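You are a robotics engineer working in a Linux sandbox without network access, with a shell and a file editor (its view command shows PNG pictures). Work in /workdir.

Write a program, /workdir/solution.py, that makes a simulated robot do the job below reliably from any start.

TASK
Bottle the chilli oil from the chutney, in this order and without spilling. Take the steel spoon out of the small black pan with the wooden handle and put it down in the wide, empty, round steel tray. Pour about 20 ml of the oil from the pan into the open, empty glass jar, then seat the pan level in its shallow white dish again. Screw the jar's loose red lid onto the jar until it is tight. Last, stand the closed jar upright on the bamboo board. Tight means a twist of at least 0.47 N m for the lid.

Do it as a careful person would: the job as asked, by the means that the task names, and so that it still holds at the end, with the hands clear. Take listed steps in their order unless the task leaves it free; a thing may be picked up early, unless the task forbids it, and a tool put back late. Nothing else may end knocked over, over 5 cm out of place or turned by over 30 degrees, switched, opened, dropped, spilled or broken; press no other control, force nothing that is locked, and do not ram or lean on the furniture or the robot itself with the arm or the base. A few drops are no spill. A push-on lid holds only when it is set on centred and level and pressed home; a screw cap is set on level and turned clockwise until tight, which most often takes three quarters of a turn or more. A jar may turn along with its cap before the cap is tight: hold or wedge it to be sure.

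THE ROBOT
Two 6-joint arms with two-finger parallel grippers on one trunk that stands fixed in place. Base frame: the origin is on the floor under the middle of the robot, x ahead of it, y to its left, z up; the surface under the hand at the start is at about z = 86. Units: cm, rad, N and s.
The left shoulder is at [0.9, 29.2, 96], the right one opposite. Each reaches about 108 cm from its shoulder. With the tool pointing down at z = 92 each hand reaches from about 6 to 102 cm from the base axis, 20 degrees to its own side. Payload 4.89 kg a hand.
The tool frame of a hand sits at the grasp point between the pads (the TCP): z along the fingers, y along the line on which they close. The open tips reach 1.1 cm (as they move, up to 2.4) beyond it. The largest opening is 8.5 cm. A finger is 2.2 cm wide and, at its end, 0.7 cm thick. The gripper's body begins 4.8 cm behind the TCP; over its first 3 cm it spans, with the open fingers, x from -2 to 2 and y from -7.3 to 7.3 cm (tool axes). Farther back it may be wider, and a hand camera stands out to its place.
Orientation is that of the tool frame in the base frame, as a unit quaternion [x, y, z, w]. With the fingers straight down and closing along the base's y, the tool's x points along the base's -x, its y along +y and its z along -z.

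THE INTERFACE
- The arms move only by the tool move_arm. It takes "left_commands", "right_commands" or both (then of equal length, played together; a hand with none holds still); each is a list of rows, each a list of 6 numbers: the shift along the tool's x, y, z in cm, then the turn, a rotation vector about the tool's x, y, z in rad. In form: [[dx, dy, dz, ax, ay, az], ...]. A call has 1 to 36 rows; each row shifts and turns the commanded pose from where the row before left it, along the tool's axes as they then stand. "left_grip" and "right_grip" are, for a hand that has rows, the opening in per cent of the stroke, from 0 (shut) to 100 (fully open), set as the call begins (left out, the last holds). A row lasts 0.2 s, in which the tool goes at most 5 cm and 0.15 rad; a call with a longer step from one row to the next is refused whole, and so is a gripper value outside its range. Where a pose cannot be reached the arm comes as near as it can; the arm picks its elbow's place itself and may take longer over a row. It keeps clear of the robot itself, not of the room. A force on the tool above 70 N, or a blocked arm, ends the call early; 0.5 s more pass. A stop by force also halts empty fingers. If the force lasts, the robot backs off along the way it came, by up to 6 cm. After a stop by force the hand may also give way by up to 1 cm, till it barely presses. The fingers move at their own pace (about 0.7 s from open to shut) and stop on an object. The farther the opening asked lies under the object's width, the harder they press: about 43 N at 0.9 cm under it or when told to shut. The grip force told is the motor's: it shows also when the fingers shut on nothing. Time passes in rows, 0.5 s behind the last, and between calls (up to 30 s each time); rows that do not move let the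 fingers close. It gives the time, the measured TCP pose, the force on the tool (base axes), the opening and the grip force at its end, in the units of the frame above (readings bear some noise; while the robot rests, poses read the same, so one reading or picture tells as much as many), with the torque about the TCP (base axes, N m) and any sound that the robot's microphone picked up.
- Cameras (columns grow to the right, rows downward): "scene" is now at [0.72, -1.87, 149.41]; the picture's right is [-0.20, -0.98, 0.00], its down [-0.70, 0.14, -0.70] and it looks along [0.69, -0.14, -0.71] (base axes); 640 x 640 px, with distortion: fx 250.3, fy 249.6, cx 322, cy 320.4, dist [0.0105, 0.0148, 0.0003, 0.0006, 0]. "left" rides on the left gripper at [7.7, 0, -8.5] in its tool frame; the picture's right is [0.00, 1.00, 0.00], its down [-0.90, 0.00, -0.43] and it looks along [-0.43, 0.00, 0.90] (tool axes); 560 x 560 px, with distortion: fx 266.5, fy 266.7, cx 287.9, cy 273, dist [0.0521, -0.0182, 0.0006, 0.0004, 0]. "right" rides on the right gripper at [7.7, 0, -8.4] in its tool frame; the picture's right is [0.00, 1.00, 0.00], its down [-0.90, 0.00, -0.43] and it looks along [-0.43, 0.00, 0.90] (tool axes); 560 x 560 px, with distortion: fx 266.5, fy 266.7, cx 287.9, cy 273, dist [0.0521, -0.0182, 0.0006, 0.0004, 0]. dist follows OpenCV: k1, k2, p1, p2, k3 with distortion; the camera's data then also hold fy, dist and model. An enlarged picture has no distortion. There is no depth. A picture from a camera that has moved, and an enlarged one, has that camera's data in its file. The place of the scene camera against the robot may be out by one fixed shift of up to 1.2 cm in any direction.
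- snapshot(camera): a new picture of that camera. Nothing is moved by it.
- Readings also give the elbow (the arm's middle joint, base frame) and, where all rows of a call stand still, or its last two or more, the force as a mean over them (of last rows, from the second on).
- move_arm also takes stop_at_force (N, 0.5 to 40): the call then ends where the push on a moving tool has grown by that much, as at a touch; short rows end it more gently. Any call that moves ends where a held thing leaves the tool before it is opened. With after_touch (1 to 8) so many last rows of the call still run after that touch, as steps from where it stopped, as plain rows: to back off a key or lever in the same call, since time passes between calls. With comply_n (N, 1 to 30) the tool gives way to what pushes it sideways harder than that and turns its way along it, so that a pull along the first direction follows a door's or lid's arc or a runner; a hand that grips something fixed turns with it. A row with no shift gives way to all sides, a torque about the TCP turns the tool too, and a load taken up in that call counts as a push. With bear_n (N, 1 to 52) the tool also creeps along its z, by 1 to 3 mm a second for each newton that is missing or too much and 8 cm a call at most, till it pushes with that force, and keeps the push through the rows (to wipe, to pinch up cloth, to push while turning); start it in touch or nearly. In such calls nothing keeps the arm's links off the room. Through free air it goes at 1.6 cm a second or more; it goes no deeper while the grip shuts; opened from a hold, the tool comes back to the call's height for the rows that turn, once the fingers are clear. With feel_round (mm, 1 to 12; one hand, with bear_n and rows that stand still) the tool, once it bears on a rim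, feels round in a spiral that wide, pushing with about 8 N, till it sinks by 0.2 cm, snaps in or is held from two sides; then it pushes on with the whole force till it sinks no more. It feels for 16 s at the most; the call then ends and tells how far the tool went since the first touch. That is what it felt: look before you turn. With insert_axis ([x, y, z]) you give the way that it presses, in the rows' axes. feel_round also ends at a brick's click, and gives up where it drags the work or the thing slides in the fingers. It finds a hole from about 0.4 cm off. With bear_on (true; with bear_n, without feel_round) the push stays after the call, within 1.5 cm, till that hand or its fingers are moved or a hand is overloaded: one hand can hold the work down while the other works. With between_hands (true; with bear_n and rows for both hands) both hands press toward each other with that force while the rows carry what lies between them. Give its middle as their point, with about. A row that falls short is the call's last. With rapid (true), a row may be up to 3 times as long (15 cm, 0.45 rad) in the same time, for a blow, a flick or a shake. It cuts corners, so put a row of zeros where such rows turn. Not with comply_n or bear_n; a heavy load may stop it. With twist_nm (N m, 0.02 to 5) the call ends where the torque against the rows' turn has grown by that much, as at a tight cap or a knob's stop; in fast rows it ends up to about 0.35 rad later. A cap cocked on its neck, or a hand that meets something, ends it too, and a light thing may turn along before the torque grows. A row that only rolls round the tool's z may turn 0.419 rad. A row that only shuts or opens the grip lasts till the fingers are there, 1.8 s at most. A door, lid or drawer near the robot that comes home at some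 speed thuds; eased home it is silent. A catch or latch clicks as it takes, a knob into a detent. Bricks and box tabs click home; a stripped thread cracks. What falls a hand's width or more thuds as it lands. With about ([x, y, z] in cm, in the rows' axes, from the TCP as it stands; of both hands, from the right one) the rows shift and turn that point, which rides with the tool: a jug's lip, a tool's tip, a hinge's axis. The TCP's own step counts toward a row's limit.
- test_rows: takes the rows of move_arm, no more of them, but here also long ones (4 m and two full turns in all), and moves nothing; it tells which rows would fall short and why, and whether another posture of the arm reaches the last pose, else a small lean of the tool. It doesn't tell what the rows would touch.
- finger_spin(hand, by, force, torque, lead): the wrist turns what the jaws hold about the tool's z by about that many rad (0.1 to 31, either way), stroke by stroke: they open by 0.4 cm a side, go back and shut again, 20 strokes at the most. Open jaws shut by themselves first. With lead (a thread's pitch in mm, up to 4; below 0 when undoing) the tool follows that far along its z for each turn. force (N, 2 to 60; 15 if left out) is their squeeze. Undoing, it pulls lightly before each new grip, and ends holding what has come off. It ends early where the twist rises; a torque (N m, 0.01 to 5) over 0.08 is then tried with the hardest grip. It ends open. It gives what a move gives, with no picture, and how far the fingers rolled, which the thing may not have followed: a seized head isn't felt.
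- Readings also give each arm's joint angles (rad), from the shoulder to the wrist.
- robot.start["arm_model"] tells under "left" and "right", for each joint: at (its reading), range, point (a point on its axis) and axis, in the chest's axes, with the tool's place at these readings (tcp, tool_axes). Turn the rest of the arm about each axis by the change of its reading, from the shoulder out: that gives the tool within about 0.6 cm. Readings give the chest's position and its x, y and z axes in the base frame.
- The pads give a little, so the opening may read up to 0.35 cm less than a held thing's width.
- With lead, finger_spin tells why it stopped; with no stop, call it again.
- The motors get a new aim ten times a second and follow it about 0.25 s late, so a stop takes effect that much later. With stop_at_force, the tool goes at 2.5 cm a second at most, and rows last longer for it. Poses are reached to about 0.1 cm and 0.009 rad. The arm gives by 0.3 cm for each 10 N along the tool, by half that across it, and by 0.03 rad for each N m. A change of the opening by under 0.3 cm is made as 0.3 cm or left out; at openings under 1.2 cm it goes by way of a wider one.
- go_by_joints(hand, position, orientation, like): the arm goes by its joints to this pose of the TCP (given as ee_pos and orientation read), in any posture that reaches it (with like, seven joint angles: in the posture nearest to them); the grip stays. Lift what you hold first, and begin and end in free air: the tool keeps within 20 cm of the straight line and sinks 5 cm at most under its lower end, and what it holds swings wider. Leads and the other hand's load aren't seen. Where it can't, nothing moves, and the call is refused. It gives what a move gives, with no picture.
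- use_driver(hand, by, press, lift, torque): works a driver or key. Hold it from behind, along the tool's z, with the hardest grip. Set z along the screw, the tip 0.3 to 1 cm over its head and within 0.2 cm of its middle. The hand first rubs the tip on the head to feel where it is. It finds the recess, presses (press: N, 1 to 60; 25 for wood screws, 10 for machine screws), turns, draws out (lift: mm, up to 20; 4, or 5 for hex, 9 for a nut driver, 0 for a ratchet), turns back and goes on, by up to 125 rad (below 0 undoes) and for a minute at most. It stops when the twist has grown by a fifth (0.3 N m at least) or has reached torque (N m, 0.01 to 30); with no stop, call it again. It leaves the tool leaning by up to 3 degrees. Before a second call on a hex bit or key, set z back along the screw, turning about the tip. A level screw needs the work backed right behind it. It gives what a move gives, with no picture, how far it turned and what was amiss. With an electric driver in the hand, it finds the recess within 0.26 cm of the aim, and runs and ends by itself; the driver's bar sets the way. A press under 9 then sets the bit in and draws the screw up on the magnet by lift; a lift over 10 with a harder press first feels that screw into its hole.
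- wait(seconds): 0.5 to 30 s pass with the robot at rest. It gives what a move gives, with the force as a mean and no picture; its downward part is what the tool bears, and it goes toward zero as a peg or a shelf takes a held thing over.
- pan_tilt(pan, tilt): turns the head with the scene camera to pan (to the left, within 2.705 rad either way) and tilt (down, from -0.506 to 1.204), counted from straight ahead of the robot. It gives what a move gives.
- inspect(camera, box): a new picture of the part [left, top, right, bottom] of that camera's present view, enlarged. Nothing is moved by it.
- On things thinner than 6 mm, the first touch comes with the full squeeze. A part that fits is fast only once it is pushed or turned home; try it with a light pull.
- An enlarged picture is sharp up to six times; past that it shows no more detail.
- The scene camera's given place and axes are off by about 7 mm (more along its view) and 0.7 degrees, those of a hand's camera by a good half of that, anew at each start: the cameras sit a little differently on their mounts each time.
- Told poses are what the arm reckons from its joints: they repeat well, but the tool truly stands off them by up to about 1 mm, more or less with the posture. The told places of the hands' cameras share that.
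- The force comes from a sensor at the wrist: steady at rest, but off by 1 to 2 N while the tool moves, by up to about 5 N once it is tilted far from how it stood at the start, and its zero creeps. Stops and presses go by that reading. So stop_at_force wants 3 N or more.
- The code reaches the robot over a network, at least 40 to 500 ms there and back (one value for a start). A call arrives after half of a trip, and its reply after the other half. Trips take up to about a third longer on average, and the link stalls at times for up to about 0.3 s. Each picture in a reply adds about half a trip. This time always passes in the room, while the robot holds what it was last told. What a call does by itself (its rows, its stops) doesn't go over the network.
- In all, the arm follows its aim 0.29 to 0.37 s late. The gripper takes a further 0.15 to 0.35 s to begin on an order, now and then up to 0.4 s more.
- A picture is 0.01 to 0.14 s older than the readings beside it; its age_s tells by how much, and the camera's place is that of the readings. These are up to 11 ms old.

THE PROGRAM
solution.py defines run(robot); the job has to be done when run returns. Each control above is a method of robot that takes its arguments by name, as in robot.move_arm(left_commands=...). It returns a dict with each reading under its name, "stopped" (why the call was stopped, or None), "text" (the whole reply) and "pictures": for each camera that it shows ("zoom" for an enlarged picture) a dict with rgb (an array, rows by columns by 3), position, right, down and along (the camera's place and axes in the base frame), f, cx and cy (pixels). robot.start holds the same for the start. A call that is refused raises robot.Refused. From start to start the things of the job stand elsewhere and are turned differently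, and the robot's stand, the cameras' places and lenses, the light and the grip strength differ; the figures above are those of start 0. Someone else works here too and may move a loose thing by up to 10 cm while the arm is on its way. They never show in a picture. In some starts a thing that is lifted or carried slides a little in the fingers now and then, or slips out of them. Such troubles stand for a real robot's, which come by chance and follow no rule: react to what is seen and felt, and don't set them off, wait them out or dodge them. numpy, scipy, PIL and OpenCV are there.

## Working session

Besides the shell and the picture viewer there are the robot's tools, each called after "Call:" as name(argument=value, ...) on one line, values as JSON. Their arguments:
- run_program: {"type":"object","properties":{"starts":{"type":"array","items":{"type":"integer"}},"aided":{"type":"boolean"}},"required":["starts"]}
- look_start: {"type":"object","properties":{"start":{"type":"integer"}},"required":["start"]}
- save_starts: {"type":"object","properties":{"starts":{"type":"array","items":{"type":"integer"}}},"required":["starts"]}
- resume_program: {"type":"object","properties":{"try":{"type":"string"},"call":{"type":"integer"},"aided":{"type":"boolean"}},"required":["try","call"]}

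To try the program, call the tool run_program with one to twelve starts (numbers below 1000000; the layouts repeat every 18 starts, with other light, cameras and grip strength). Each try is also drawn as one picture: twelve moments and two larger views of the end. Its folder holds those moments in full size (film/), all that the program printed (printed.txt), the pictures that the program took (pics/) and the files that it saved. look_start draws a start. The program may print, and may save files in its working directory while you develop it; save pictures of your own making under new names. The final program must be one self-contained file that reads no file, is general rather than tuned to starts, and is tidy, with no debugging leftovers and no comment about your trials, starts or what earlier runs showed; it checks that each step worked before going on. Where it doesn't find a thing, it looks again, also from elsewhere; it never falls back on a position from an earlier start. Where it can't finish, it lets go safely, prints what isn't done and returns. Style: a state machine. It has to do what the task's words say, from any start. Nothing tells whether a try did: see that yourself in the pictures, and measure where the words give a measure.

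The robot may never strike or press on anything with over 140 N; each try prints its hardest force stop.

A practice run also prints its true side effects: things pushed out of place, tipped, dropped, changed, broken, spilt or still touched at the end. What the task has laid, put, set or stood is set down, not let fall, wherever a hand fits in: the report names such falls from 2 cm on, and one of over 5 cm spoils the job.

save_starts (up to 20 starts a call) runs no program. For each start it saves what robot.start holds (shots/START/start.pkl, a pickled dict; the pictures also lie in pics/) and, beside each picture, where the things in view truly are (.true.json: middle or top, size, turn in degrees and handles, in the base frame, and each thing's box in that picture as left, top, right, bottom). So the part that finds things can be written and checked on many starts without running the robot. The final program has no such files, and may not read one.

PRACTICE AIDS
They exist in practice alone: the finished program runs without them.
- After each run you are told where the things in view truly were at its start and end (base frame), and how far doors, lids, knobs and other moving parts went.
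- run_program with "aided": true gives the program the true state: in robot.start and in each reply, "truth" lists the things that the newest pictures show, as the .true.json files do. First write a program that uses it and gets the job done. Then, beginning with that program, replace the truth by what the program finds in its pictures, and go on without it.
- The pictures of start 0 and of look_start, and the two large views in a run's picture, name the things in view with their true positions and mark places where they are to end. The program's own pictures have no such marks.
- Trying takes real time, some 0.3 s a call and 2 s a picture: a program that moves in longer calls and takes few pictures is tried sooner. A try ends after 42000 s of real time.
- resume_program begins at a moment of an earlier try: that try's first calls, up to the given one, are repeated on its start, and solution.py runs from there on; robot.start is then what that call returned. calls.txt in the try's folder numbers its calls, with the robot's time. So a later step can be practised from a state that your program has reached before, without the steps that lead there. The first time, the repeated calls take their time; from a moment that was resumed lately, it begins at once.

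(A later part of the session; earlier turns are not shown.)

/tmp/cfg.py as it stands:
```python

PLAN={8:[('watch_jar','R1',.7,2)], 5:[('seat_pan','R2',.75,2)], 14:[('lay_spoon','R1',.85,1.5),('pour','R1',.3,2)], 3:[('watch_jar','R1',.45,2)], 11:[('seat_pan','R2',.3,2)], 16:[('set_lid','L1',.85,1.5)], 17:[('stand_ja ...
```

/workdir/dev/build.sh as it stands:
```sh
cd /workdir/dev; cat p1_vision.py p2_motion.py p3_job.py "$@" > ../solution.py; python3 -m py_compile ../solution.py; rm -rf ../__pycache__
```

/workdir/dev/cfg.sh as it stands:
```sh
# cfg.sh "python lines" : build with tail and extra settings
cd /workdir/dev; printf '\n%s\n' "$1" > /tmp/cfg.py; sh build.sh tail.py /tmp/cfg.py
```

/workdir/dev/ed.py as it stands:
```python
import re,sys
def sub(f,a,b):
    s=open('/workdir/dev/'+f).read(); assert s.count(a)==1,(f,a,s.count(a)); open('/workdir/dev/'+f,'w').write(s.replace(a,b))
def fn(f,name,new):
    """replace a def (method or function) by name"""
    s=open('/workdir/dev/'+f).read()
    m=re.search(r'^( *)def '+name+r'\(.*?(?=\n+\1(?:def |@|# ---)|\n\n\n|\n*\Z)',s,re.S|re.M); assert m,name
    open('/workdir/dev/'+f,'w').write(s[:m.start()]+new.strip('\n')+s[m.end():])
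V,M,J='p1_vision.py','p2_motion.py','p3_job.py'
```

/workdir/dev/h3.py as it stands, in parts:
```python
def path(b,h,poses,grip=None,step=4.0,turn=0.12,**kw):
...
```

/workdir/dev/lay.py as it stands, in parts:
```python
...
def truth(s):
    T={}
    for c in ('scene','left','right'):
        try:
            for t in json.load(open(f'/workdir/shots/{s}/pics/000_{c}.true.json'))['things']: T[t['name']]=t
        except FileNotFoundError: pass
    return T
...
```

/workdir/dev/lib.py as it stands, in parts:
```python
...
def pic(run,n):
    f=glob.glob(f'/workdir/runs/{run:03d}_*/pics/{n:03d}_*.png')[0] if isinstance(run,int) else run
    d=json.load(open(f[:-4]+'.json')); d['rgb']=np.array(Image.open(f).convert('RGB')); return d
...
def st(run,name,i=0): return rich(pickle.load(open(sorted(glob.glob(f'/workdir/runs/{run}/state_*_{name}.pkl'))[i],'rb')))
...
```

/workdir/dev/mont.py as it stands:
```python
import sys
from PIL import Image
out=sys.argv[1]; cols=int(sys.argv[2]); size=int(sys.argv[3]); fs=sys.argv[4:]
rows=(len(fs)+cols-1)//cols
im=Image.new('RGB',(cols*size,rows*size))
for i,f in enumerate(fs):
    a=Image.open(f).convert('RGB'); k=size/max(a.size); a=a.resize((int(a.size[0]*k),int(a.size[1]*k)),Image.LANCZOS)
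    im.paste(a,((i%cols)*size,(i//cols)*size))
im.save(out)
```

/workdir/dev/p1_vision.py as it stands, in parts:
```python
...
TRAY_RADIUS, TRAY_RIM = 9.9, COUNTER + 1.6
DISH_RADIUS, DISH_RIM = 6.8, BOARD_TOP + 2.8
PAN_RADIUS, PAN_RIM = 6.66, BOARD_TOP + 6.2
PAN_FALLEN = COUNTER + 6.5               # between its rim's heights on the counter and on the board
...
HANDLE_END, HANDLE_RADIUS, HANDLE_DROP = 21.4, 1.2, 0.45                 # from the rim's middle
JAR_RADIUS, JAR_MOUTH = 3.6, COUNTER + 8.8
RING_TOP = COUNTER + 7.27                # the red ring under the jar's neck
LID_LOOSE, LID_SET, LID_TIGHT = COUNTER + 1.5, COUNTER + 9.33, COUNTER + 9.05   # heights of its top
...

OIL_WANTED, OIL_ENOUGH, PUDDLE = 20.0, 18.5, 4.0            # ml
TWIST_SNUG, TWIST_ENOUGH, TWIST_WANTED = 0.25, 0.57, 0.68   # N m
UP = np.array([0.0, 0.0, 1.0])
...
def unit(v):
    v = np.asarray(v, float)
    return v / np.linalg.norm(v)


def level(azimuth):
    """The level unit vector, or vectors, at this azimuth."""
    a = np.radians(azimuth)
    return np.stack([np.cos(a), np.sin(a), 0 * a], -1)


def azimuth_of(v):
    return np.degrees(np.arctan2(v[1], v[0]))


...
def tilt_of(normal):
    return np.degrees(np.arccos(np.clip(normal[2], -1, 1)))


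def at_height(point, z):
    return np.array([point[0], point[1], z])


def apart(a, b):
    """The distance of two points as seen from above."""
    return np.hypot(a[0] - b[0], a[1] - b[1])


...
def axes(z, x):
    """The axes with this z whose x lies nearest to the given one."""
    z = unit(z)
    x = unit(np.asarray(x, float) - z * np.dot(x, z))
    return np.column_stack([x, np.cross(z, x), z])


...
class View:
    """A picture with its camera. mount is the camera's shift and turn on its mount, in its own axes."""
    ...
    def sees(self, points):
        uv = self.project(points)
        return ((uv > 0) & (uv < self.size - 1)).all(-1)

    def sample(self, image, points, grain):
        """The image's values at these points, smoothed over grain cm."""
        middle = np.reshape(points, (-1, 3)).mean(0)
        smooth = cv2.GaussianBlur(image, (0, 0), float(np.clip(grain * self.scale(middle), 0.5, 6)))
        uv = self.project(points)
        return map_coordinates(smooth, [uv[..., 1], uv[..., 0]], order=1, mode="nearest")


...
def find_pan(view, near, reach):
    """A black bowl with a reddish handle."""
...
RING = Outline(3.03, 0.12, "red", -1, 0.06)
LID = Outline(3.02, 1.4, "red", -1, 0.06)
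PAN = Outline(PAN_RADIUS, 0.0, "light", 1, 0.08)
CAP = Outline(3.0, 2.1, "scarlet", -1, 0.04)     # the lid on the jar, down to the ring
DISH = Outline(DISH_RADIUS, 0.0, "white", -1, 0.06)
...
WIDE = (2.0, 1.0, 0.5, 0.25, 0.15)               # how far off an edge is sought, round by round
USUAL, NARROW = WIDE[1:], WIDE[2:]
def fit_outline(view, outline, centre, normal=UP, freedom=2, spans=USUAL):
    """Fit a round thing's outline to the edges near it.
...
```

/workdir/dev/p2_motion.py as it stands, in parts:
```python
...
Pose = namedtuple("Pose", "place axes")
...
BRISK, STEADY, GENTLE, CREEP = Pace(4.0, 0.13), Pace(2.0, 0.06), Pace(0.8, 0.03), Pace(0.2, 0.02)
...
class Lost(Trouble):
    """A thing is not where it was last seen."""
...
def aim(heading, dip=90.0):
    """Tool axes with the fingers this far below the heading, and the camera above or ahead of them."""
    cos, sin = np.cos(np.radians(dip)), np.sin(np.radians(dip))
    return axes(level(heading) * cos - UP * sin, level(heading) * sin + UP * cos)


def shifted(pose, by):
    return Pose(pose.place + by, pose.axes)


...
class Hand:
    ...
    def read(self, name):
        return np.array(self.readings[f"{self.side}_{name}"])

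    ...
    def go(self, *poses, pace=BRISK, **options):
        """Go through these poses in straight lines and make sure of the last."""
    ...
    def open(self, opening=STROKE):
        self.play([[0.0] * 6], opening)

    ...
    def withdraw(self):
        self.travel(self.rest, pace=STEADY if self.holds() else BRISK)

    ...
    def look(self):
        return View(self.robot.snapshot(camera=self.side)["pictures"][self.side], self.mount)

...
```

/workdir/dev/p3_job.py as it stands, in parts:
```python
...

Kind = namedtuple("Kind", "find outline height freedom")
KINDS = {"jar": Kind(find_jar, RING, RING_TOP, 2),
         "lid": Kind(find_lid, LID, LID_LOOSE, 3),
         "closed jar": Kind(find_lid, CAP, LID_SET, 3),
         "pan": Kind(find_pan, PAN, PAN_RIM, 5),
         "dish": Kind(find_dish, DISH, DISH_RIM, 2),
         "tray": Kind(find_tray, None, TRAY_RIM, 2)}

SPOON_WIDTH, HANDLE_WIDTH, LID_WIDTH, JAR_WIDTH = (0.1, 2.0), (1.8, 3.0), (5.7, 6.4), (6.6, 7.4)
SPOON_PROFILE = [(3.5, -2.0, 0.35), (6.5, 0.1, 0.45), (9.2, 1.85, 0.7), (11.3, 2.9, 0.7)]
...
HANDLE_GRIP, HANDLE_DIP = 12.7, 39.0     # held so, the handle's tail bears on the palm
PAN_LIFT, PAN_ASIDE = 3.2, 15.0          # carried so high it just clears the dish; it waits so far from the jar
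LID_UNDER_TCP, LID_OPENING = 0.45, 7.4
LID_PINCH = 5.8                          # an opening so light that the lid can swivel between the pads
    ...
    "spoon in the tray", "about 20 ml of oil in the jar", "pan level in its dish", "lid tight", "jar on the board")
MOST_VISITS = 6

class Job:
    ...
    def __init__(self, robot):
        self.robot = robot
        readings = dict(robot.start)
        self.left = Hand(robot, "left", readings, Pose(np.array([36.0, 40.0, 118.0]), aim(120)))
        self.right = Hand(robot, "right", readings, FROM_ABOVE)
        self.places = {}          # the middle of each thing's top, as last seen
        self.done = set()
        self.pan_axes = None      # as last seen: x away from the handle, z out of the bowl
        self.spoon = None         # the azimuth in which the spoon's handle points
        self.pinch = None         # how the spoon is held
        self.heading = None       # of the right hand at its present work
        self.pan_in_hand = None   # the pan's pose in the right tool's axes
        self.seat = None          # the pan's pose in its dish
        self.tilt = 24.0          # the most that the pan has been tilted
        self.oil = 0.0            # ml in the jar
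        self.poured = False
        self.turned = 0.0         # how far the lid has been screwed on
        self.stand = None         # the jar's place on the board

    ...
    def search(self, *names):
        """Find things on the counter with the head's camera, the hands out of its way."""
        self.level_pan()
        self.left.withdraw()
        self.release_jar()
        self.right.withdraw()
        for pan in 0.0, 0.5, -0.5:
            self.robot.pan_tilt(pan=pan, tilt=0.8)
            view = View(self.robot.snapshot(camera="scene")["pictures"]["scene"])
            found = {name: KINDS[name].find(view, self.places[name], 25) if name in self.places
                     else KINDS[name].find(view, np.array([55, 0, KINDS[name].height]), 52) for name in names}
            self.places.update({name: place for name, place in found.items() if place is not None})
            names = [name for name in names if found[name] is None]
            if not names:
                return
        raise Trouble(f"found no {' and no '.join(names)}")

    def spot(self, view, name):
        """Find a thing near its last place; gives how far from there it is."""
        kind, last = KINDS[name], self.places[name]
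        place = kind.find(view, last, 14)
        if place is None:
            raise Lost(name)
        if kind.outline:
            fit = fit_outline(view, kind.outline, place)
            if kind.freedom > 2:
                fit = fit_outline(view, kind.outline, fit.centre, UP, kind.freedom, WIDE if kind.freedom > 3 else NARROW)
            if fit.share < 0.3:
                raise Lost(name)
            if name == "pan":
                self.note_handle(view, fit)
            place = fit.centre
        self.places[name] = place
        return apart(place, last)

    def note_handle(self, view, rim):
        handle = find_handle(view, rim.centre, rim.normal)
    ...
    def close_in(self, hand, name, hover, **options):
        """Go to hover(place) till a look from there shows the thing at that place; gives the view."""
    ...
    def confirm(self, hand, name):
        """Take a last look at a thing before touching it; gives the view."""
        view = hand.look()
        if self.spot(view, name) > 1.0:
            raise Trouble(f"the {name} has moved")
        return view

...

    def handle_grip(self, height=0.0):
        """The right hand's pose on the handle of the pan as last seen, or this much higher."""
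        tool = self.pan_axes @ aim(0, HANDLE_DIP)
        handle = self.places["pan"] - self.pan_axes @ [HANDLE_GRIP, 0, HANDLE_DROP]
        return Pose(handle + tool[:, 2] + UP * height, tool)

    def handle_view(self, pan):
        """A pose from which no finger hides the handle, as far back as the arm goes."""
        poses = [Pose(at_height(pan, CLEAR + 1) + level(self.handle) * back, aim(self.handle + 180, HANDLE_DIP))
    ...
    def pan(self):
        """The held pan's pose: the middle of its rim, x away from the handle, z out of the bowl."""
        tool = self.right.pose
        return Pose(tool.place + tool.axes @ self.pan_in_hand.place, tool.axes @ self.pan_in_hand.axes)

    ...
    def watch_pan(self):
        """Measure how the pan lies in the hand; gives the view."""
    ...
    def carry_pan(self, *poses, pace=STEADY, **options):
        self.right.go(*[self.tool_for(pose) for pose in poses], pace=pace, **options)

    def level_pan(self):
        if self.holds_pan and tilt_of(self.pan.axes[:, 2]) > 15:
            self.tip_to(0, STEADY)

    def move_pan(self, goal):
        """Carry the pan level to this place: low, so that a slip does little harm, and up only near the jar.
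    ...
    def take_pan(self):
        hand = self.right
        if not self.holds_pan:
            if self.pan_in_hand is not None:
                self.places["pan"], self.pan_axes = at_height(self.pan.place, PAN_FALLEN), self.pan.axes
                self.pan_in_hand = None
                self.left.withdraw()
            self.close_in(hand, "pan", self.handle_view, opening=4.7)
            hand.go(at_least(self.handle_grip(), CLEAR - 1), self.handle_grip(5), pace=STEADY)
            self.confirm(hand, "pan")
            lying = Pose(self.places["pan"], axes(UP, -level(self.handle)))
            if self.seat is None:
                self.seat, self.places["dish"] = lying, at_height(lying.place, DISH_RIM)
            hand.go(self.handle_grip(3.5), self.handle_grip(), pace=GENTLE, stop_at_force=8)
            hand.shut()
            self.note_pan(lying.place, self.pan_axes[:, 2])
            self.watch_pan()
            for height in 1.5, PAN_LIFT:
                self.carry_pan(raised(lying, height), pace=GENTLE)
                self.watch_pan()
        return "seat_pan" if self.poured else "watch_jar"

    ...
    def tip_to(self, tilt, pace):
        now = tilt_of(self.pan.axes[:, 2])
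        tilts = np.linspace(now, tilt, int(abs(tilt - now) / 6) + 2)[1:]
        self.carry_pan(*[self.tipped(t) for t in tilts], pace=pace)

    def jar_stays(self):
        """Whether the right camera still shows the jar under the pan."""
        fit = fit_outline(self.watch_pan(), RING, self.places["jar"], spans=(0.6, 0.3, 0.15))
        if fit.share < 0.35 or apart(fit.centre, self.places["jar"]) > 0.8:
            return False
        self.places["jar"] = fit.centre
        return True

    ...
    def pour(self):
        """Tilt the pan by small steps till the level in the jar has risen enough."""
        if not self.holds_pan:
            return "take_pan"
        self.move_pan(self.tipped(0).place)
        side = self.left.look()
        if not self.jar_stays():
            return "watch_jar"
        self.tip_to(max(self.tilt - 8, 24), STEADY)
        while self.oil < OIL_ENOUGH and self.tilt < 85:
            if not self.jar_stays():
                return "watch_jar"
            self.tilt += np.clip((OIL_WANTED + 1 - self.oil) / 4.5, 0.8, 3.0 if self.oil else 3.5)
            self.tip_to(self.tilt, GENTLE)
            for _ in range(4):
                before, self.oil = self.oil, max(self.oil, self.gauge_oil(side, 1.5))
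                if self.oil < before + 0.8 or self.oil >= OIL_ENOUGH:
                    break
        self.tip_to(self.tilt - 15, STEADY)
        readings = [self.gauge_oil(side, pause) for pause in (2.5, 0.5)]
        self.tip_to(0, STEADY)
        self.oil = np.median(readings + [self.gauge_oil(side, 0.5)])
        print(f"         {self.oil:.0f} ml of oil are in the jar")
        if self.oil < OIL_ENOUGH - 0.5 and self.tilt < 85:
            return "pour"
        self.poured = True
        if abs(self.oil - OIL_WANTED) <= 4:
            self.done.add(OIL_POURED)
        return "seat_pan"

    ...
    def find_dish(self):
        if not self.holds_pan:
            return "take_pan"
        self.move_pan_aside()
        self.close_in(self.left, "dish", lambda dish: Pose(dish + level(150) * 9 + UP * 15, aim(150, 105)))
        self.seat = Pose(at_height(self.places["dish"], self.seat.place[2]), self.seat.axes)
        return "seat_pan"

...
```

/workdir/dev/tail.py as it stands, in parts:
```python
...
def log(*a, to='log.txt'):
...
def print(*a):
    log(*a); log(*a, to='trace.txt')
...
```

```bash
cd /workdir/runs && sed -n '/246 s  take_pan/,$p' 030_start5/trace.txt | grep -v places | cut -c1-210; sed -n '/282 s  take_pan/,/310 s  take_pan/p' 030_start11/trace.txt | grep -v places | cut -c1-260
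```

```text
  246 s  take_pan
       166 249.3 L 1 [ 36.05  40.06 118.08] F [ 0.  -0.1  0.4] Tz 0.0 w 8.52 0.1 
       169 252.0 R 6 [ 59.48 -11.39 102.92] F [ 0.   0.8 -1. ] Tz -0.05 w 4.72 0.0 
       fit_outline pan 2 [72.77  4.15 92.5 ] d [-0.35  0.56  0.  ] tilt 0.0 share 0.28
       fit_outline pan 5 [72.09  3.55 94.5 ] d [-0.68 -0.59  2.  ] tilt 34.73 share 1.0
       find_handle 230.96
       173 254.6 R 2 [ 58.24 -13.45 103.1 ] F [-0.5  0.1 -0.9] Tz -0.06 w 4.72 0.1 
       fit_outline pan 2 [73.4   2.26 94.5 ] d [-0.19 -0.55  0.  ] tilt 0.0 share 0.27
       fit_outline pan 5 [72.07  3.53 94.49] d [-1.33  1.27 -0.02] tilt 34.73 share 0.92
       find_handle 230.97
       175 258.9 R 14 [65.57 -5.5  95.24] F [-1.2  0.8 -1. ] Tz -0.15 w 4.72 0.0 
       fit_outline pan 2 [79.34  5.99 94.49] d [0.76 0.71 0.  ] tilt 0.0 share 0.22
       fit_outline pan 5 [81.56  6.77 93.17] d [ 2.23  0.78 -1.31] tilt 13.82 share 0.56
       find_handle 187.86
         the pan has moved
  259 s  take_pan
       180 265.1 R 10 [ 59.74   3.67 103.05] F [-0.1  2.5 -1.8] Tz -0.29 w 4.72 0.1 
       fit_outline pan 2 [72.44  3.56 93.17] d [ 0.12 -0.46  0.  ] tilt 0.0 share 0.37
       fit_outline pan 5 [72.07  3.8  94.53] d [-0.37  0.24  1.35] tilt 34.3 share 1.0
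       find_handle 222.54
       184 268.6 R 7 [ 55.85 -11.04 102.99] F [ 0.4  0.5 -0.8] Tz -0.02 w 4.72 0.2 
       fit_outline pan 2 [71.36  0.93 94.53] d [-0.2  -0.87  0.  ] tilt 0.0 share 0.24
       fit_outline pan 5 [73.05  4.92 92.47] d [ 1.69  3.99 -2.06] tilt 36.76 share 0.72
       find_handle 232.97
       186 273.2 R 16 [67.04 -3.65 93.13] F [-1.9  6.8 20.3] Tz -0.03 w 4.8 0.2 
         the right hand fell short
  273 s  take_pan
       190 278.5 R 10 [ 59.8  -12.69 102.47] F [ 0.6 -0.2 -0.8] Tz 0.06 w 4.72 0.1 
       fit_outline pan 2 [72.63  3.72 92.47] d [-0.42  0.55  0.  ] tilt 0.0 share 0.2
       fit_outline pan 5 [73.2   4.98 91.47] d [ 0.56  1.25 -1.01] tilt 30.19 share 0.54
       find_handle 233.71
       192 283.1 R 15 [67.04 -3.86 92.35] F [-3.6  5.9 20.5] Tz -0.01 w 5.04 2.8 
       fit_outline pan 2 [85.51 11.81 91.47] d [-0.69 -0.41  0.  ] tilt 0.0 share 0.17
       fit_outline pan 5 [81.38  6.5  93.66] d [-4.13 -5.31  2.2 ] tilt 5.08 share 0.26
         the pan is not in sight
  283 s  take_pan
       195 285.2 L 1 [ 36.    39.97 118.02] F [-0.1 -0.4  0.5] Tz -0.01 w 8.52 0.1 
       197 286.9 R 23 [67.07 -4.06 96.45] F [-1.   0.3 -2.5] Tz -0.11 w 4.72 0.1 stopped in row 3 (right hand): the held thing left the tool; the commanded 
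   TEXT 197 ['t: 286.9', 'stopped in row 3 (right hand): the held thing left the tool; the commanded pose is now the measured one']
         the right hand stopped: stopped in row 3 (right hand): the held thing left the tool; the commanded pose is now the measured one
  287 s  take_pan
       201 291.7 R 8 [ 60.19 -12.76 103.05] F [-0.1 -0.3 -0.2] Tz -0.02 w 4.72 0.1 
       fit_outline pan 2 [73.54  3.15 91.47] d [-0.16 -0.57  0.  ] tilt 0.0 share 0.21
       fit_outline pan 5 [73.11  4.48 91.85] d [-0.42  1.33  0.38] tilt 36.75 share 0.6
       find_handle 240.98
       203 296.4 R 16 [68.34 -4.5  93.02] F [-7.3 13.7 37.8] Tz -0.02 w 4.8 0.0 
         the right hand fell short
       205 298.8 L 1 [ 36.09  39.95 118.01] F [ 0.  -0.6  0.7] Tz -0.03 w 8.52 0.0 
       207 302.6 R 13 [ 54.99 -31.86 111.44] F [-0.4  2.1 -1.1] Tz -0.24 w 4.72 0.0 
Not done: pan level in its dish; lid tight; jar on the board
  282 s  take_pan
       168 285.7 L 1 [ 36.02  40.07 117.96] F [0.3 0.  1.1] Tz 0.01 w 8.51 0.0 
       171 288.9 R 6 [ 56.04 -17.67 103.07] F [-0.4 -1.8 -1.5] Tz 0.11 w 4.67 0.0 
       fit_outline pan 2 [65.06  0.13 92.5 ] d [-0.73  0.3   0.  ] tilt 0.0 share 0.42
       fit_outline pan 5 [65.87  0.43 92.34] d [ 0.81  0.3  -0.16] tilt 15.03 share 1.0
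       find_handle 234.3
       175 292.3 R 3 [ 53.07 -17.48 102.91] F [-0.5 -1.9 -1.4] Tz 0.14 w 4.67 0.1 
       fit_outline pan 2 [67.66  1.04 92.34] d [ 0.54 -0.13  0.  ] tilt 0.0 share 0.38
       fit_outline pan 5 [65.83  0.44 92.35] d [-1.83 -0.6   0.01] tilt 15.02 share 1.0
       find_handle 234.29
       177 296.3 R 10 [59.24 -9.02 94.24] F [-0.7 -1.9 -1.2] Tz 0.18 w 4.67 0.0 
       fit_outline pan 2 [66.37  0.66 92.35] d [0.04 0.22 0.  ] tilt 0.0 share 0.17
       fit_outline pan 5 [65.8   0.48 92.22] d [-0.57 -0.18 -0.14] tilt 15.03 share 1.0
       find_handle 121.01
       179 305.6 R 36 [59.6   1.79 93.75] F [ 0.3  1.2 -1.8] Tz -0.12 w 4.67 0.1 
       180 310.5 R 34 [59.78  7.11 93.45] F [ 1.2  1.9 -1.7] Tz -0.26 w 4.67 0.0 
   TEXT 180 ['t: 310.5', 'right hand out of reach, approached as far as the arm can: row 19 (row 19: joint 4 at its end (1 is at the shoulder); short by 0.5 cm and 0.035 rad)']
         the right hand fell short
  310 s  take_pan
```

```bash
cd /workdir/dev && A=$(ls ../runs/030_start5/pics/*_right.png | tail -8 | sed -n '2,3p;4p'); B=$(ls ../runs/030_start11/pics/*_right.png | tail -3); echo $A $B; python mont.py /tmp/m.png 3 480 $A $B
```

```text
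../runs/030_start5/pics/205_right.png ../runs/030_start5/pics/207_right.png ../runs/030_start5/pics/212_right.png ../runs/030_start11/pics/206_right.png ../runs/030_start11/pics/210_right.png ../runs/030_start11/pics/212_right.png
```

View /tmp/m.png

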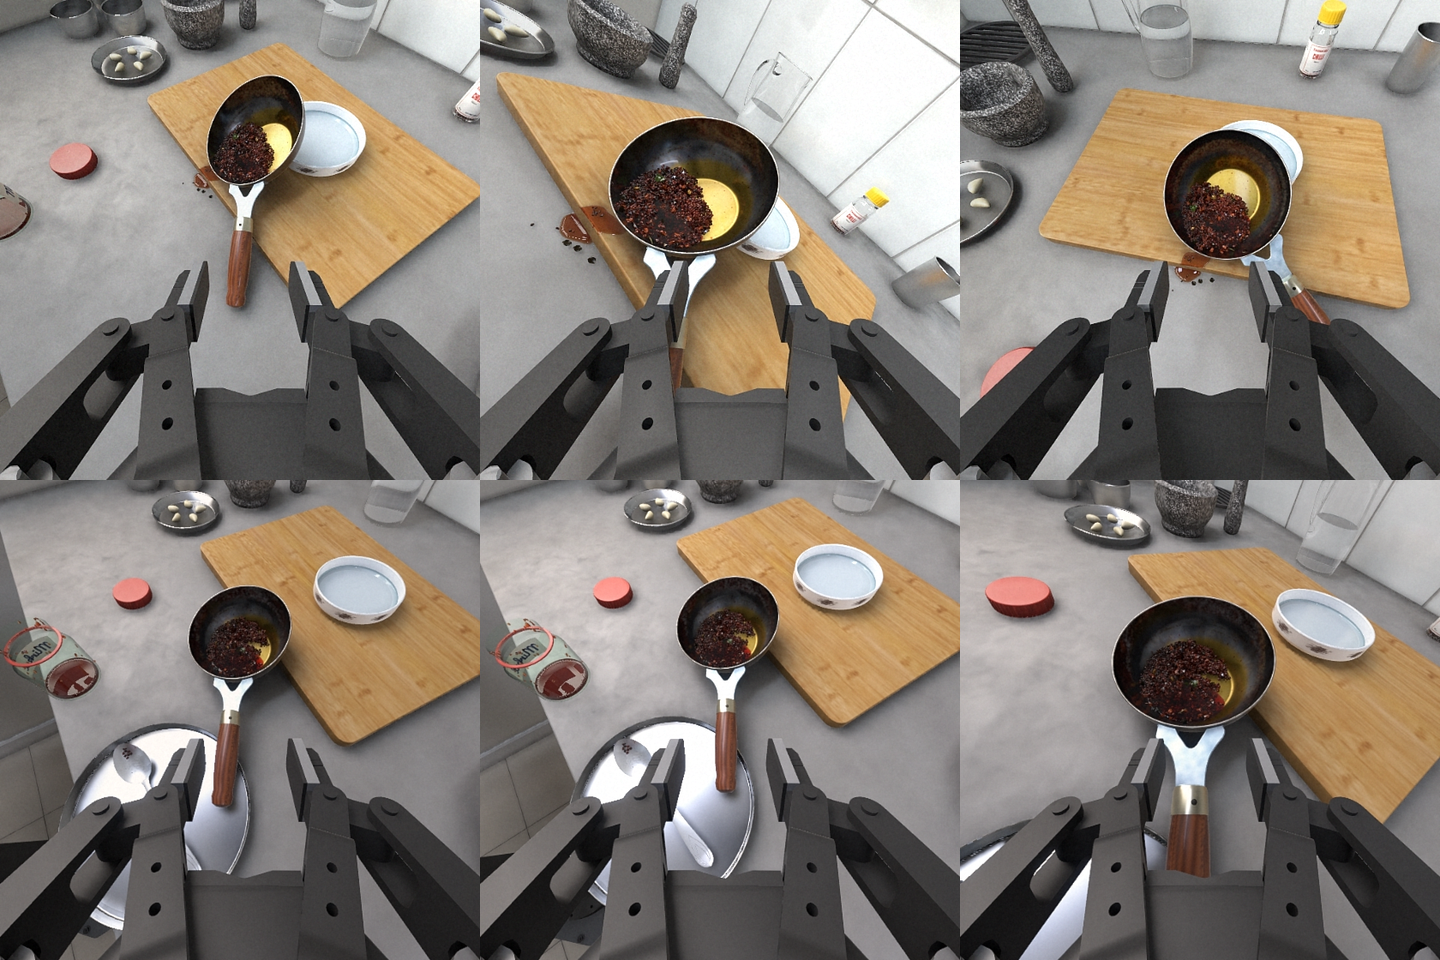

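```bash
cd /workdir/dev && cat lay.py | head -20; cat > /tmp/t.py <<'EOF'
exec(open('/workdir/dev/lib.py').read())
seen={}
for d in sorted(glob.glob('/workdir/runs/0[123]*_start*')):
    r=d.split('/')[-1]; s=int(r.split('start')[1])
    try:
        t=truth(s); a=st(r,'pour')['places']; b=st(r,'set_lid')['places']
    except Exception as e: continue
    if 'dish' not in a: continue
    print(r, {k:round(apart(p[k],t[k2]),1) for k,k2,p in (('jar','jar',a),('tray','tray',a),('dish','dish',a),('lid','lid',b)) if k2 in t})
EOF
python /tmp/t.py
```

```text
import json,pickle,numpy as np
np.set_printoptions(precision=1,suppress=True)
def truth(s):
    T={}
    for c in ('scene','left','right'):
        try:
            for t in json.load(open(f'/workdir/shots/{s}/pics/000_{c}.true.json'))['things']: T[t['name']]=t
        except FileNotFoundError: pass
    return T
if __name__=='__main__':
  for s in range(18):
    T=truth(s); d=pickle.load(open(f'/workdir/shots/{s}/start.pkl','rb'))
    dish=np.array(T['dish']['top']); h=np.array(T['tempering pan']['handles'][0]); v=dish-h
    sp=np.array(T['steel spoon']['centre'])-dish
    print(s,'dish',dish[:2],'head %.0f'%np.degrees(np.arctan2(v[1],v[0])),'spoon',sp[:2],T['steel spoon']['yaw'],'jar',T['chutney jar']['centre'][:2],T['chutney jar']['yaw'],'lid',T['lid']['centre'][:2],'tray',T['spice tin lid']['centre'][:2],'board',T['bamboo board']['centre'][:2],T['bamboo board']['yaw'],'L',np.array(d['left_ee_pos']),'R',np.array(d['right_ee_pos']),np.array(d['head pan, tilt']))Traceback (most recent call last):
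  File "/tmp/t.py", line 9, in <module>
    print(r, {k:round(apart(p[k],t[k2]),1) for k,k2,p in (('jar','jar',a),('tray','tray',a),('dish','dish',a),('lid','lid',b)) if k2 in t})
                      ~~~~~^^^^^^^^^^^^
  File "<string>", line 74, in apart
KeyError: 0
```

```bash
cd /workdir/dev && cat > /tmp/t.py <<'EOF'
exec(open('/workdir/dev/lib.py').read())
out={}
for d in sorted(glob.glob('/workdir/runs/0[123]*_start*')):
    r=d.split('/')[-1]; s=int(r.split('start')[1])
    try:
        t=truth(s); a=st(r,'pour')['places']; b=st(r,'set_lid')['places']
    except Exception as e: continue
    if 'dish' not in a: continue
    out[r]=[float(round(apart(p[k],t[k2].get('centre',t[k2].get('top'))),1)) for k,k2,p in (('jar','chutney jar',a),('tray','spice tin lid',a),('dish','dish',a),('lid','lid',b))]
for r in sorted(out,key=lambda r:int(r.split('start')[1])): print(r,out[r],end='; ')
EOF
python /tmp/t.py; echo; sed -n '/77 s  lay_spoon/,/104 s/p' ../runs/030_start16/trace.txt | cut -c1-200
```

```text
014_start0 [0.1, 1.0, 0.3, 0.2]; 015_start0 [0.1, 0.5, 0.3, 0.1]; 012_start1 [0.1, 0.3, 0.5, 0.0]; 014_start1 [0.0, 0.1, 0.5, 0.1]; 014_start2 [0.1, 0.3, 0.7, 0.2]; 025_start2 [0.2, 0.1, 0.5, 0.1]; 024_start3 [0.1, 0.3, 0.3, 0.1]; 030_start3 [0.1, 0.3, 0.3, 0.1]; 016_start4 [0.0, 0.9, 0.3, 0.1]; 014_start6 [0.1, 0.4, 0.4, 0.1]; 015_start7 [0.1, 0.5, 0.3, 0.1]; 016_start8 [0.2, 0.7, 0.4, 0.1]; 030_start8 [0.2, 0.1, 0.4, 0.1]; 012_start9 [0.1, 0.7, 0.3, 0.1]; 016_start10 [0.0, 0.3, 0.5, 0.0]; 024_start11 [0.1, 0.6, 0.6, 0.1]; 024_start12 [0.0, 0.4, 0.3, 0.0]; 030_start12 [0.1, 0.8, 0.3, 0.0]; 012_start13 [0.1, 0.4, 0.5, 0.2]; 024_start14 [0.0, 0.5, 0.5, 0.1]; 030_start14 [0.1, 0.5, 0.5, 0.1]; 024_start15 [0.1, 0.3, 0.5, 0.1]; 025_start15 [0.1, 0.3, 0.5, 0.1]; 024_start16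 [0.1, 0.3, 0.6, 0.2]; 030_start16 [0.2, 0.5, 0.6, 0.2]; 024_start17 [0.1, 0.3, 0.4, 0.1]; 030_start17 [0.1, 0.3, 0.4, 0.1]; 
   77 s  lay_spoon
       places {'pan': [77.5, 4.6, 94.1], 'jar': [39.6, -1.2, 93.3], 'lid': [48.8, 27.0, 87.5], 'tray': [45.2, -20.2, 87.6], 'spoon': [78.3, -5.3, 97.2]} tilt 24.0
       65 83.8 R 23 [ 46.32 -30.65 101.87] F [0.8 1.5 1.4] Tz 0.08 w 1.6 25.1 
       68 85.1 R 1 [ 44.98 -31.38 102.08] F [0.7 1.7 0.9] Tz 0.09 w 1.6 24.8 
       70 87.1 R 5 [ 44.99 -27.49  93.71] F [0.5 1.6 1.4] Tz 0.06 w 1.6 25.3 
         the tray has moved
   87 s  lay_spoon
       places {'pan': [77.5, 4.6, 94.1], 'jar': [39.6, -1.2, 93.3], 'lid': [48.8, 27.0, 87.5], 'tray': [44.0, -20.2, 87.6], 'spoon': [78.3, -5.3, 97.2]} tilt 24.0
       74 91.4 R 8 [ 45.24 -30.91 102.09] F [0.5 1.1 0.4] Tz 0.06 w 1.6 25.2 
       76 93.4 R 5 [ 45.   -27.02  93.6 ] F [0.8 1.1 1.6] Tz 0.07 w 1.6 25.3 
       78 99.5 R 33 [ 45.   -27.    88.88] F [0.7 1.1 0.7] Tz 0.06 w 1.6 24.9 stopped in row 26 (right hand): the force on the tool changed by as much as
       79 101.0 R 1 [ 45.   -26.99  88.88] F [0.5 1.  1.2] Tz 0.04 w 3.04 0.0 
       80 103.7 R 9 [ 44.95 -28.16 101.6 ] F [ 0.   1.1 -0.4] Tz -0.02 w 3.04 0.1 
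       find_lying_spoon 0.77 [ 44.  -20.5  87. ] 278.0
  104 s  turn_wrist
```

```bash
cd /workdir/runs && grep -h "fit_outline dish" 025*/trace.txt 030*/trace.txt | cut -c1-120; cd ../dev; cat > /tmp/t.py <<'EOF'
exec(open('/workdir/dev/lib.py').read())
def fit_pan(view, nears):
    normals = [UP] + [unit(UP + 0.45 * level(a)) for a in range(0, 360, 90)]
    return [fit_outline(view, PAN, near, n, 5, WIDE) for near in nears for n in normals]
for r,k,last in ('030_start5',8,[72.1,3.6,94.5]),('030_start11',3,[65.8,.4,92.3]):
    m=st(r,'pour')['hands']['right']['mount']
    for f in sorted(glob.glob(f'/workdir/runs/{r}/pics/*_right.png'))[-k:]:
        v=View(pic(f,0),m); t=time.time()
        p=find_pan(v,at_height(last,PAN_FALLEN),14)
        if p is None: print(f[-13:],None); continue
        fs=fit_pan(v,[p]); b=max(fs,key=lambda f:f.share)
        print(f[-13:],p,[round(float(x.share),2) for x in fs],b.centre,round(tilt_of(b.normal)),round(time.time()-t,1))
EOF
python /tmp/t.py
```

```text
       fit_outline dish 2 [82.56  0.32 90.6 ] d [0.17 0.43 0.  ] tilt 0.0 share 0.34
       fit_outline dish 2 [82.7   0.26 90.6 ] d [0.21 0.49 0.  ] tilt 0.0 share 0.41
       fit_outline dish 2 [77.55  5.41 90.6 ] d [0.1  0.38 0.  ] tilt 0.0 share 0.39
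       fit_outline dish 2 [87.61  5.3  90.6 ] d [0.1 0.4 0. ] tilt 0.0 share 0.29
       fit_outline dish 2 [77.32  4.85 90.6 ] d [0.01 0.18 0.  ] tilt 0.0 share 0.33
       fit_outline dish 2 [82.49  0.32 90.6 ] d [0.12 0.43 0.  ] tilt 0.0 share 0.31
       fit_outline dish 2 [82.51 -4.57 90.6 ] d [0.07 0.36 0.  ] tilt 0.0 share 0.26
       fit_outline dish 2 [83.68  0.38 90.6 ] d [1.42 0.3  0.  ] tilt 0.0 share 0.17
       fit_outline dish 2 [85.34  4.02 90.6 ] d [ 0.08 -0.06  0.  ] tilt 0.0 share 0.7
       fit_outline dish 2 [85.29  3.96 90.6 ] d [-0.05 -0.06  0.  ] tilt 0.0 share 0.73
       fit_outline dish 2 [85.2   3.68 90.6 ] d [-0.09 -0.28  0.  ] tilt 0.0 share 0.2
200_right.png [73.1  3.6 92.5] [0.66, 0.57, 0.59, 1.0, 1.0] [72.1  3.6 94.5] 35 0.5
205_right.png [73.6  4.1 92.5] [0.92, 0.38, 0.36, 0.92, 0.92] [72.1  3.5 94.5] 35 0.3
207_right.png [86.1  8.6 92.5] [0.51, 0.31, 0.39, 0.5, 0.49] [85.1  8.  92.4] 11 0.4
212_right.png [78.1  3.6 92.5] [0.63, 0.62, 0.55, 0.54, 0.57] [77.7  3.5 92.7] 2 0.4
217_right.png [77.3  6.3 92.5] [0.53, 0.38, 0.38, 0.62, 0.53] [74.1  5.  93.4] 29 0.4
223_right.png [73.8  4.1 92.5] [0.97, 0.35, 0.42, 0.97, 0.97] [72.1  3.1 94.5] 34 0.3
226_right.png [84.8  5.8 92.5] [0.22, 0.26, 0.23, 0.47, 0.47] [85.1  6.6 93.6] 17 0.4
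235_right.png [73.6  3.4 92.5] [1.0, 0.42, 0.37, 1.0, 1.0] [72.2  2.8 94.5] 36 0.3
206_right.png [65.8 -0.1 92.5] [1.0, 0.67, 1.0, 1.0, 1.0] [65.9  0.4 92.3] 15 0.3
210_right.png [65.8 -0.1 92.5] [1.0, 0.67, 1.0, 1.0, 1.0] [65.8  0.4 92.4] 15 0.3
212_right.png [66.3  0.4 92.5] [1.0, 0.43, 1.0, 1.0, 1.0] [65.8  0.5 92.2] 15 0.3
```

```bash
cd /workdir/dev && grep -h "fit_outline pan 5" ../runs/024*/trace.txt ../runs/025*/trace.txt ../runs/030*/trace.txt | awk '{print $NF}' | sort -n | head -20 | tr '\n' ' '; cat > /tmp/e.py <<'EOF'
import sys,re; sys.path.insert(0,'/workdir/dev')
from ed import *
fn(V,'find_handle','''
def find_handle(view, pan, normal, azimuths):
    """The direction of the pan's wooden handle, reddish and darker than what lies beside it, or None."""
    frame = axes(normal, [1, 0, 0])
    outward, across = (level(azimuths + quarter) @ frame.T for quarter in (0, 90))
    line = pan + outward * np.linspace(13, 15.5, 6)[:, None, None] - normal * HANDLE_DROP
    probes = line + across * np.array([-1.45, -0.85, 0.85, 1.45])[:, None, None, None]
    red = view.sample(view.red, probes, 0.2)[[1, 2]].mean((0, 1)) * view.sees(line).all(0)
    green = np.log(view.sample(view.rgb[..., 1], probes, 0.12) + 25).mean(1)
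    edges = green[[0, 3]] - green[[1, 2]]
    score = gaussian_filter1d((edges.min(0) + edges.mean(0)) * (red > 0.15), 2.0)
    return outward[score.argmax()] if score.max() > 0.15 else None
''')
fn(J,'spot','''
    def spot(self, view, name):
        """Find a thing near its last place; gives how far from there it is."""
        kind, last = KINDS[name], self.places[name]
        place = kind.find(view, last, 14)
        if place is None:
            raise Lost(name)
        if name == "pan":
            place = self.measure_pan(view, place)
        elif kind.outline:
            fit = fit_outline(view, kind.outline, place)
            if kind.freedom > 2:
                fit = fit_outline(view, kind.outline, fit.centre, UP, kind.freedom, NARROW)
            if fit.share < 0.3:
                raise Lost(name)
            place = fit.centre
        self.places[name] = place
        return apart(place, last)
''')
fn(J,'note_handle','''
    def measure_pan(self, view, near):
        """Note how the pan lies, be it level or leaning any way; gives the middle of its rim."""
        guesses = [(near, unit(UP + lean)) for lean in (0, *0.45 * level(np.arange(0, 360, 90)))]
        azimuths = np.arange(0, 360, 0.25)
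        if self.pan_axes is not None:
            guesses.append((self.places["pan"], self.pan_axes[:, 2]))
            azimuths = self.handle + np.arange(-50, 50, 0.25)
        rim = max((fit_outline(view, PAN, *guess, 5, WIDE) for guess in guesses), key=lambda fit: fit.share)
        handle = find_handle(view, rim.centre, rim.normal, azimuths)
        if rim.share < 0.7 or handle is None:
            raise Lost("pan")
        self.pan_axes = axes(rim.normal, -handle)
        return rim.centre
''')
fn(J,'handle_grip','''
    def handle_grip(self, height=0.0):
        """The right hand's pose on the handle of the pan as last seen, or this much higher."""
        slope = 90 - tilt_of(self.pan_axes[:, 0])
        tool = aim(self.handle + 180, max(HANDLE_DIP - slope, LEAST_DIP))
        handle = self.places["pan"] - self.pan_axes @ [HANDLE_GRIP, 0, HANDLE_DROP]
        return Pose(handle + tool[:, 2] + UP * height, tool)
''')
sub(J,'''PAN_LIFT, PAN_ASIDE = 3.2, 15.0 ''','''LEAST_DIP = 21.0                         # flatter, the wrist would meet the counter
PAN_LIFT, PAN_ASIDE = 3.8, 15.0 ''')
sub(J,'''            hand.go(self.handle_grip(3.5), self.handle_grip(), pace=GENTLE, stop_at_force=8)
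''','''            hand.go(self.handle_grip(3.5), self.handle_grip(), pace=GENTLE, stop_at_force=8)
''')
sub(J,'''        if self.spot(view, name) > 1.0:''','''        if self.spot(view, name) > 1.5:''')
sub(J,'MOST_VISITS = 6','MOST_VISITS = 8')
sub(J,'''        self.level_pan()
        self.close_in(hand, "jar", lambda jar: Pose(jar + level(90)''','''        self.level_pan()
        if apart(self.pan.place, self.places["jar"]) < PAN_RADIUS + JAR_RADIUS:
            self.carry_pan(shifted(self.pan, level(self.heading - 90) * 9))
        self.close_in(hand, "jar", lambda jar: Pose(jar + level(90)''')
sub(J,'''        side = self.left.look()
        if not self.jar_stays():
            return "watch_jar"
        self.tip_to(max(self.tilt - 8, 24), STEADY)
''','''        self.watch_pan()
        side = self.left.look()
        self.tip_to(SAFE_TILT, STEADY)
''')
sub(J,'''self.tilt = 24.0          # the most''','''self.tilt = SAFE_TILT     # the most''')
sub(J,'''LID_UNDER_TCP, LID_OPENING = 0.45''','''SAFE_TILT, MOST_TILT = 24.0, 85.0        # of the pan: nothing runs out yet; nothing is left to run out
LID_UNDER_TCP, LID_OPENING = 0.45''')
sub(J,'while self.oil < OIL_ENOUGH and self.tilt < 85:','while self.oil < OIL_WANTED - 0.7 and self.tilt < MOST_TILT:')
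sub(J,'or self.oil >= OIL_ENOUGH:','or self.oil >= OIL_WANTED - 0.7:')
sub(J,'if self.oil < OIL_ENOUGH - 0.5 and self.tilt < 85:','if self.oil < OIL_WANTED - OIL_LEEWAY and self.tilt < MOST_TILT:')
sub(J,'if abs(self.oil - OIL_WANTED) <= 4:','if abs(self.oil - OIL_WANTED) <= 2 * OIL_LEEWAY:')
sub(V,'OIL_WANTED, OIL_ENOUGH, PUDDLE = 20.0, 18.5, 4.0            # ml','OIL_WANTED, OIL_LEEWAY, PUDDLE = 20.0, 2.0, 4.0             # ml')
sub(J,'''        self.left.withdraw()
        self.move_pan(self.seat.place)
''','''        self.left.withdraw()
        if apart(self.pan.place, self.seat.place) > PAN_ASIDE:
            self.move_pan(self.seat.place + level(azimuth_of(self.pan.place - self.seat.place)) * PAN_ASIDE)
        self.watch_pan()
        self.move_pan(self.seat.place)
''')
sub(J,'self.seat = Pose(at_height(self.places["dish"], self.seat.place[2]), self.seat.axes)','self.seat = Pose(at_height(self.places["dish"], max(self.seat.place[2], PAN_RIM)), self.seat.axes)')
sub(J,'''KINDS = {"jar"''','''KINDS = {"jar"''')
sub(J,'"pan": Kind(find_pan, PAN, PAN_RIM, 5),','"pan": Kind(find_pan, PAN, PAN_RIM, 5),')
EOF
python /tmp/e.py && sed -n '/def move_pan(self/,/def side_view/p' p3_job.py
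```

```text
0.26 0.54 0.56 0.6 0.72 0.76 0.76 0.78 0.78 0.78 0.78 0.78 0.78 0.79 0.79 0.79 0.8 0.8 0.8 0.8     def move_pan(self, goal):
        """Carry the pan level to this place: low, so that a slip does little harm, and up only near the jar.

        It takes the pour's heading as soon as it leaves the dish, which swings the hand clear of the jar.
        """
        self.level_pan()
        start, jar, seated = self.pan.place, self.places["jar"], azimuth_of(self.seat.axes[:, 0])
        heights, poses = [self.tipped(0).place[2], self.seat.place[2] + PAN_LIFT], []
        for place in np.linspace(start, goal, int(apart(start, goal) / 1.9) + 2):
            most = 2 * apart(place, self.seat.place)
            ahead = level(seated + np.clip(wrapped(self.heading - seated), -most, most))
            gap = min(apart(place, jar), apart(place - ahead * HANDLE_GRIP, jar) + 3)
            poses.append(Pose(at_height(place, np.interp(gap, [10, 13], heights)), axes(UP, ahead)))
        self.carry_pan(*poses)

    def move_pan_aside(self):
        self.move_pan(self.places["jar"] + level(self.heading - 90) * PAN_ASIDE)

    def take_pan(self):
        hand = self.right
        if not self.holds_pan:
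            if self.pan_in_hand is not None:
                self.places["pan"], self.pan_axes = at_height(self.pan.place, PAN_FALLEN), self.pan.axes
                self.pan_in_hand = None
                self.left.withdraw()
            self.close_in(hand, "pan", self.handle_view, opening=4.7)
            hand.go(at_least(self.handle_grip(), CLEAR - 1), self.handle_grip(5), pace=STEADY)
            self.confirm(hand, "pan")
            lying = Pose(self.places["pan"], axes(UP, -level(self.handle)))
            if self.seat is None:
                self.seat, self.places["dish"] = lying, at_height(lying.place, DISH_RIM)
            hand.go(self.handle_grip(3.5), self.handle_grip(), pace=GENTLE, stop_at_force=8)
            hand.shut()
            self.note_pan(lying.place, self.pan_axes[:, 2])
            self.watch_pan()
            for height in 1.5, PAN_LIFT:
                self.carry_pan(raised(lying, height), pace=GENTLE)
                self.watch_pan()
        return "seat_pan" if self.poured else "watch_jar"

    def side_view(self, jar, azimuth):
```

```bash
cd /workdir/dev && cat > /tmp/e.py <<'EOF'
import sys,re; sys.path.insert(0,'/workdir/dev')
from ed import *
sub(J,'if rim.share < 0.7 or','if rim.share < 0.62 or')
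sub(J,'''        tool = self.right.pose
        self.pan_in_hand = Pose((centre - tool.place) @ tool.axes, tool.axes.T @ axes(normal, tool.axes[:, 2]))''','''        tool = self.right.pose
        self.pan_in_hand = Pose((centre - tool.place) @ tool.axes, tool.axes.T @ axes(normal, centre - tool.place))''')
s=open('/workdir/dev/'+J).read()
a=s.index('Kind = namedtuple'); b=s.index('SPOON_WIDTH, HANDLE_WIDTH')
s=s[:a]+'''# How a thing is found, the usual height of its top, and how its outline is fitted after that.
Kind = namedtuple("Kind", "find height outline freedom", defaults=(None, 2))
KINDS = {"jar": Kind(find_jar, RING_TOP, RING),
         "lid": Kind(find_lid, LID_LOOSE, LID, 3),
         "closed jar": Kind(find_lid, LID_SET, CAP, 3),
         "dish": Kind(find_dish, DISH_RIM, DISH),
         "pan": Kind(find_pan, PAN_RIM),
         "tray": Kind(find_tray, TRAY_RIM)}

'''+s[b:]
open('/workdir/dev/'+J,'w').write(s)
EOF
python /tmp/e.py && ls ../runs/030_start5/*take_pan* ../runs/030_start11/*take_pan* | head -12 | tr '\n' ' ' && sh cfg.sh "
_r = glob.glob
def run(robot):
    np.set_printoptions(precision=2, suppress=True, linewidth=200)
    global STOP; STOP = 'choose_stand'
    f = sorted(glob.glob('/workdir/runs/030_start%d/state_*_take_pan.pkl' % (5 if robot.start['t'] < 260 else 11)))[1]
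    restored(robot, f).run('take_pan')
" && echo built
```

```text
../runs/030_start11/state_070_take_pan.pkl ../runs/030_start11/state_165_take_pan.pkl ../runs/030_start11/state_180_take_pan.pkl ../runs/030_start11/state_185_take_pan.pkl ../runs/030_start11/state_190_take_pan.pkl ../runs/030_start11/state_195_take_pan.pkl ../runs/030_start5/state_070_take_pan.pkl ../runs/030_start5/state_163_take_pan.pkl ../runs/030_start5/state_176_take_pan.pkl ../runs/030_start5/state_186_take_pan.pkl ../runs/030_start5/state_197_take_pan.pkl built
```

Call:
resume_program(try="030_start5", call=163)

```text
start 5: the program ran to its end; ended at 299 s after 36 calls; force stops 0; side effects: none; picture: runs/031_start5/film.png
truly, at the start (base frame, cm): steel spoon middle [82.7, -5.1, 93.0], turned -84.0 degrees; spice tin lid middle [46.3, -28.5, 86.8], turned 123.0 degrees; tempering pan middle [76.2, -1.9, 91.7], turned -90.0 degrees; chutney jar middle [40.7, 18.1, 90.4], turned 110.0 degrees; dish top [82.4, 0.3, 88.6], turned -90.0 degrees; bamboo board middle [81.3, 3.5, 86.9], turned -94.0 degrees; lid middle [52.0, 22.0, 86.7], turned -90.0 degrees; garlic clove middle [68.2, 39.2, 87.0], turned -142.0 degrees; garlic clove middle [71.4, 37.3, 87.0], turned -90.0 degrees; garlic clove middle [68.8, 42.9, 87.0], turned 126.0 degrees; small steel plate middle [71.0, 40.5, 86.8], turned -90.0 degrees; garlic clove middle [74.0, 39.9, 87.0], turned 2.0 degrees; garlic clove middle [72.5, 43.0, 87.0], turned 94.0 degrees
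truly, at the end (base frame, cm): steel spoon middle [46.0, -28.5, 87.1], turned -82.0 degrees; spice tin lid middle [46.3, -28.5, 86.8], turned 123.0 degrees; tempering pan middle [76.1, -1.6, 91.7], turned -92.0 degrees; chutney jar middle [40.7, 18.1, 90.4], turned 110.0 degrees; dish top [82.5, 0.4, 88.6], turned -90.0 degrees; bamboo board middle [81.3, 3.5, 86.9], turned -94.0 degrees; rock salt cup middle [70.3, -41.5, 88.2], turned -90.0 degrees; turmeric cup middle [74.2, -36.1, 88.2], turned -90.0 degrees; round spice tin middle [76.0, -41.5, 88.6], turned -90.0 degrees; split gram cup middle [74.2, -46.9, 88.2], turned -90.0 degrees; chilli flakes cup middle [80.6, -38.2, 88.2], turned -90.0 degrees; cumin seeds cup middle [80.6, -44.9, 88.2], turned -90.0 degrees; lid middle [52.0, 22.0, 86.7], turned -90.0 degrees; garlic clove middle [68.2, 39.2, 87.0], turned -142.0 degrees
truly, parts that move: small burner knob turns from 0 (shut) to 160 (open) degrees: 0 at the start, 0 to 0 on the way, 0 at the end; right counter cupboard door turns from 0 (shut) to 94 (open) degrees: 0 at the start, 0 to 0 on the way, 0 at the end; top left counter drawer slides from 0 (shut) to 705 (open) mm: 0 at the start, 0 to 0 on the way, 0 at the end; second left counter drawer slides from 0 (shut) to 705 (open) mm: 0 at the start, 0 to 0 on the way, 0 at the end
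```

Call:
resume_program(try="030_start11", call=165)

```text
start 11: the program ran to its end; ended at 340 s after 37 calls; force stops 0; side effects: none; picture: runs/032_start11/film.png
truly, at the start (base frame, cm): steel spoon middle [87.7, -5.1, 93.0], turned -84.0 degrees; spice tin lid middle [47.7, -13.0, 86.8], turned 93.0 degrees; tempering pan middle [81.2, -1.9, 91.7], turned -90.0 degrees; chutney jar middle [43.8, 9.6, 90.4], turned -144.0 degrees; dish top [87.4, 0.3, 88.6], turned -90.0 degrees; bamboo board middle [86.3, 3.5, 86.9], turned -94.0 degrees; lid middle [57.0, 22.0, 86.7], turned -90.0 degrees; garlic clove middle [73.2, 39.2, 87.0], turned -142.0 degrees
truly, at the end (base frame, cm): steel spoon middle [47.6, -12.7, 87.1], turned -81.0 degrees; spice tin lid middle [47.7, -13.0, 86.8], turned 93.0 degrees; tempering pan middle [81.3, -1.9, 91.7], turned -90.0 degrees; chutney jar middle [43.8, 9.6, 90.4], turned -144.0 degrees; bamboo board middle [86.3, 3.5, 86.9], turned -94.0 degrees; rock salt cup middle [75.3, -41.5, 88.2], turned -90.0 degrees; turmeric cup middle [79.2, -36.1, 88.2], turned -90.0 degrees; round spice tin middle [81.0, -41.5, 88.6], turned -90.0 degrees; split gram cup middle [79.2, -46.9, 88.2], turned -90.0 degrees; chilli flakes cup middle [85.6, -38.2, 88.2], turned -90.0 degrees; cumin seeds cup middle [85.6, -44.9, 88.2], turned -90.0 degrees; lid middle [57.0, 22.0, 86.7], turned -90.0 degrees
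truly, parts that move: left counter cupboard door turns from 0 (shut) to 94 (open) degrees: 0 at the start, 0 to 0 on the way, 0 at the end; top left counter drawer slides from 0 (shut) to 705 (open) mm: 0 at the start, 0 to 0 on the way, 0 at the end
```

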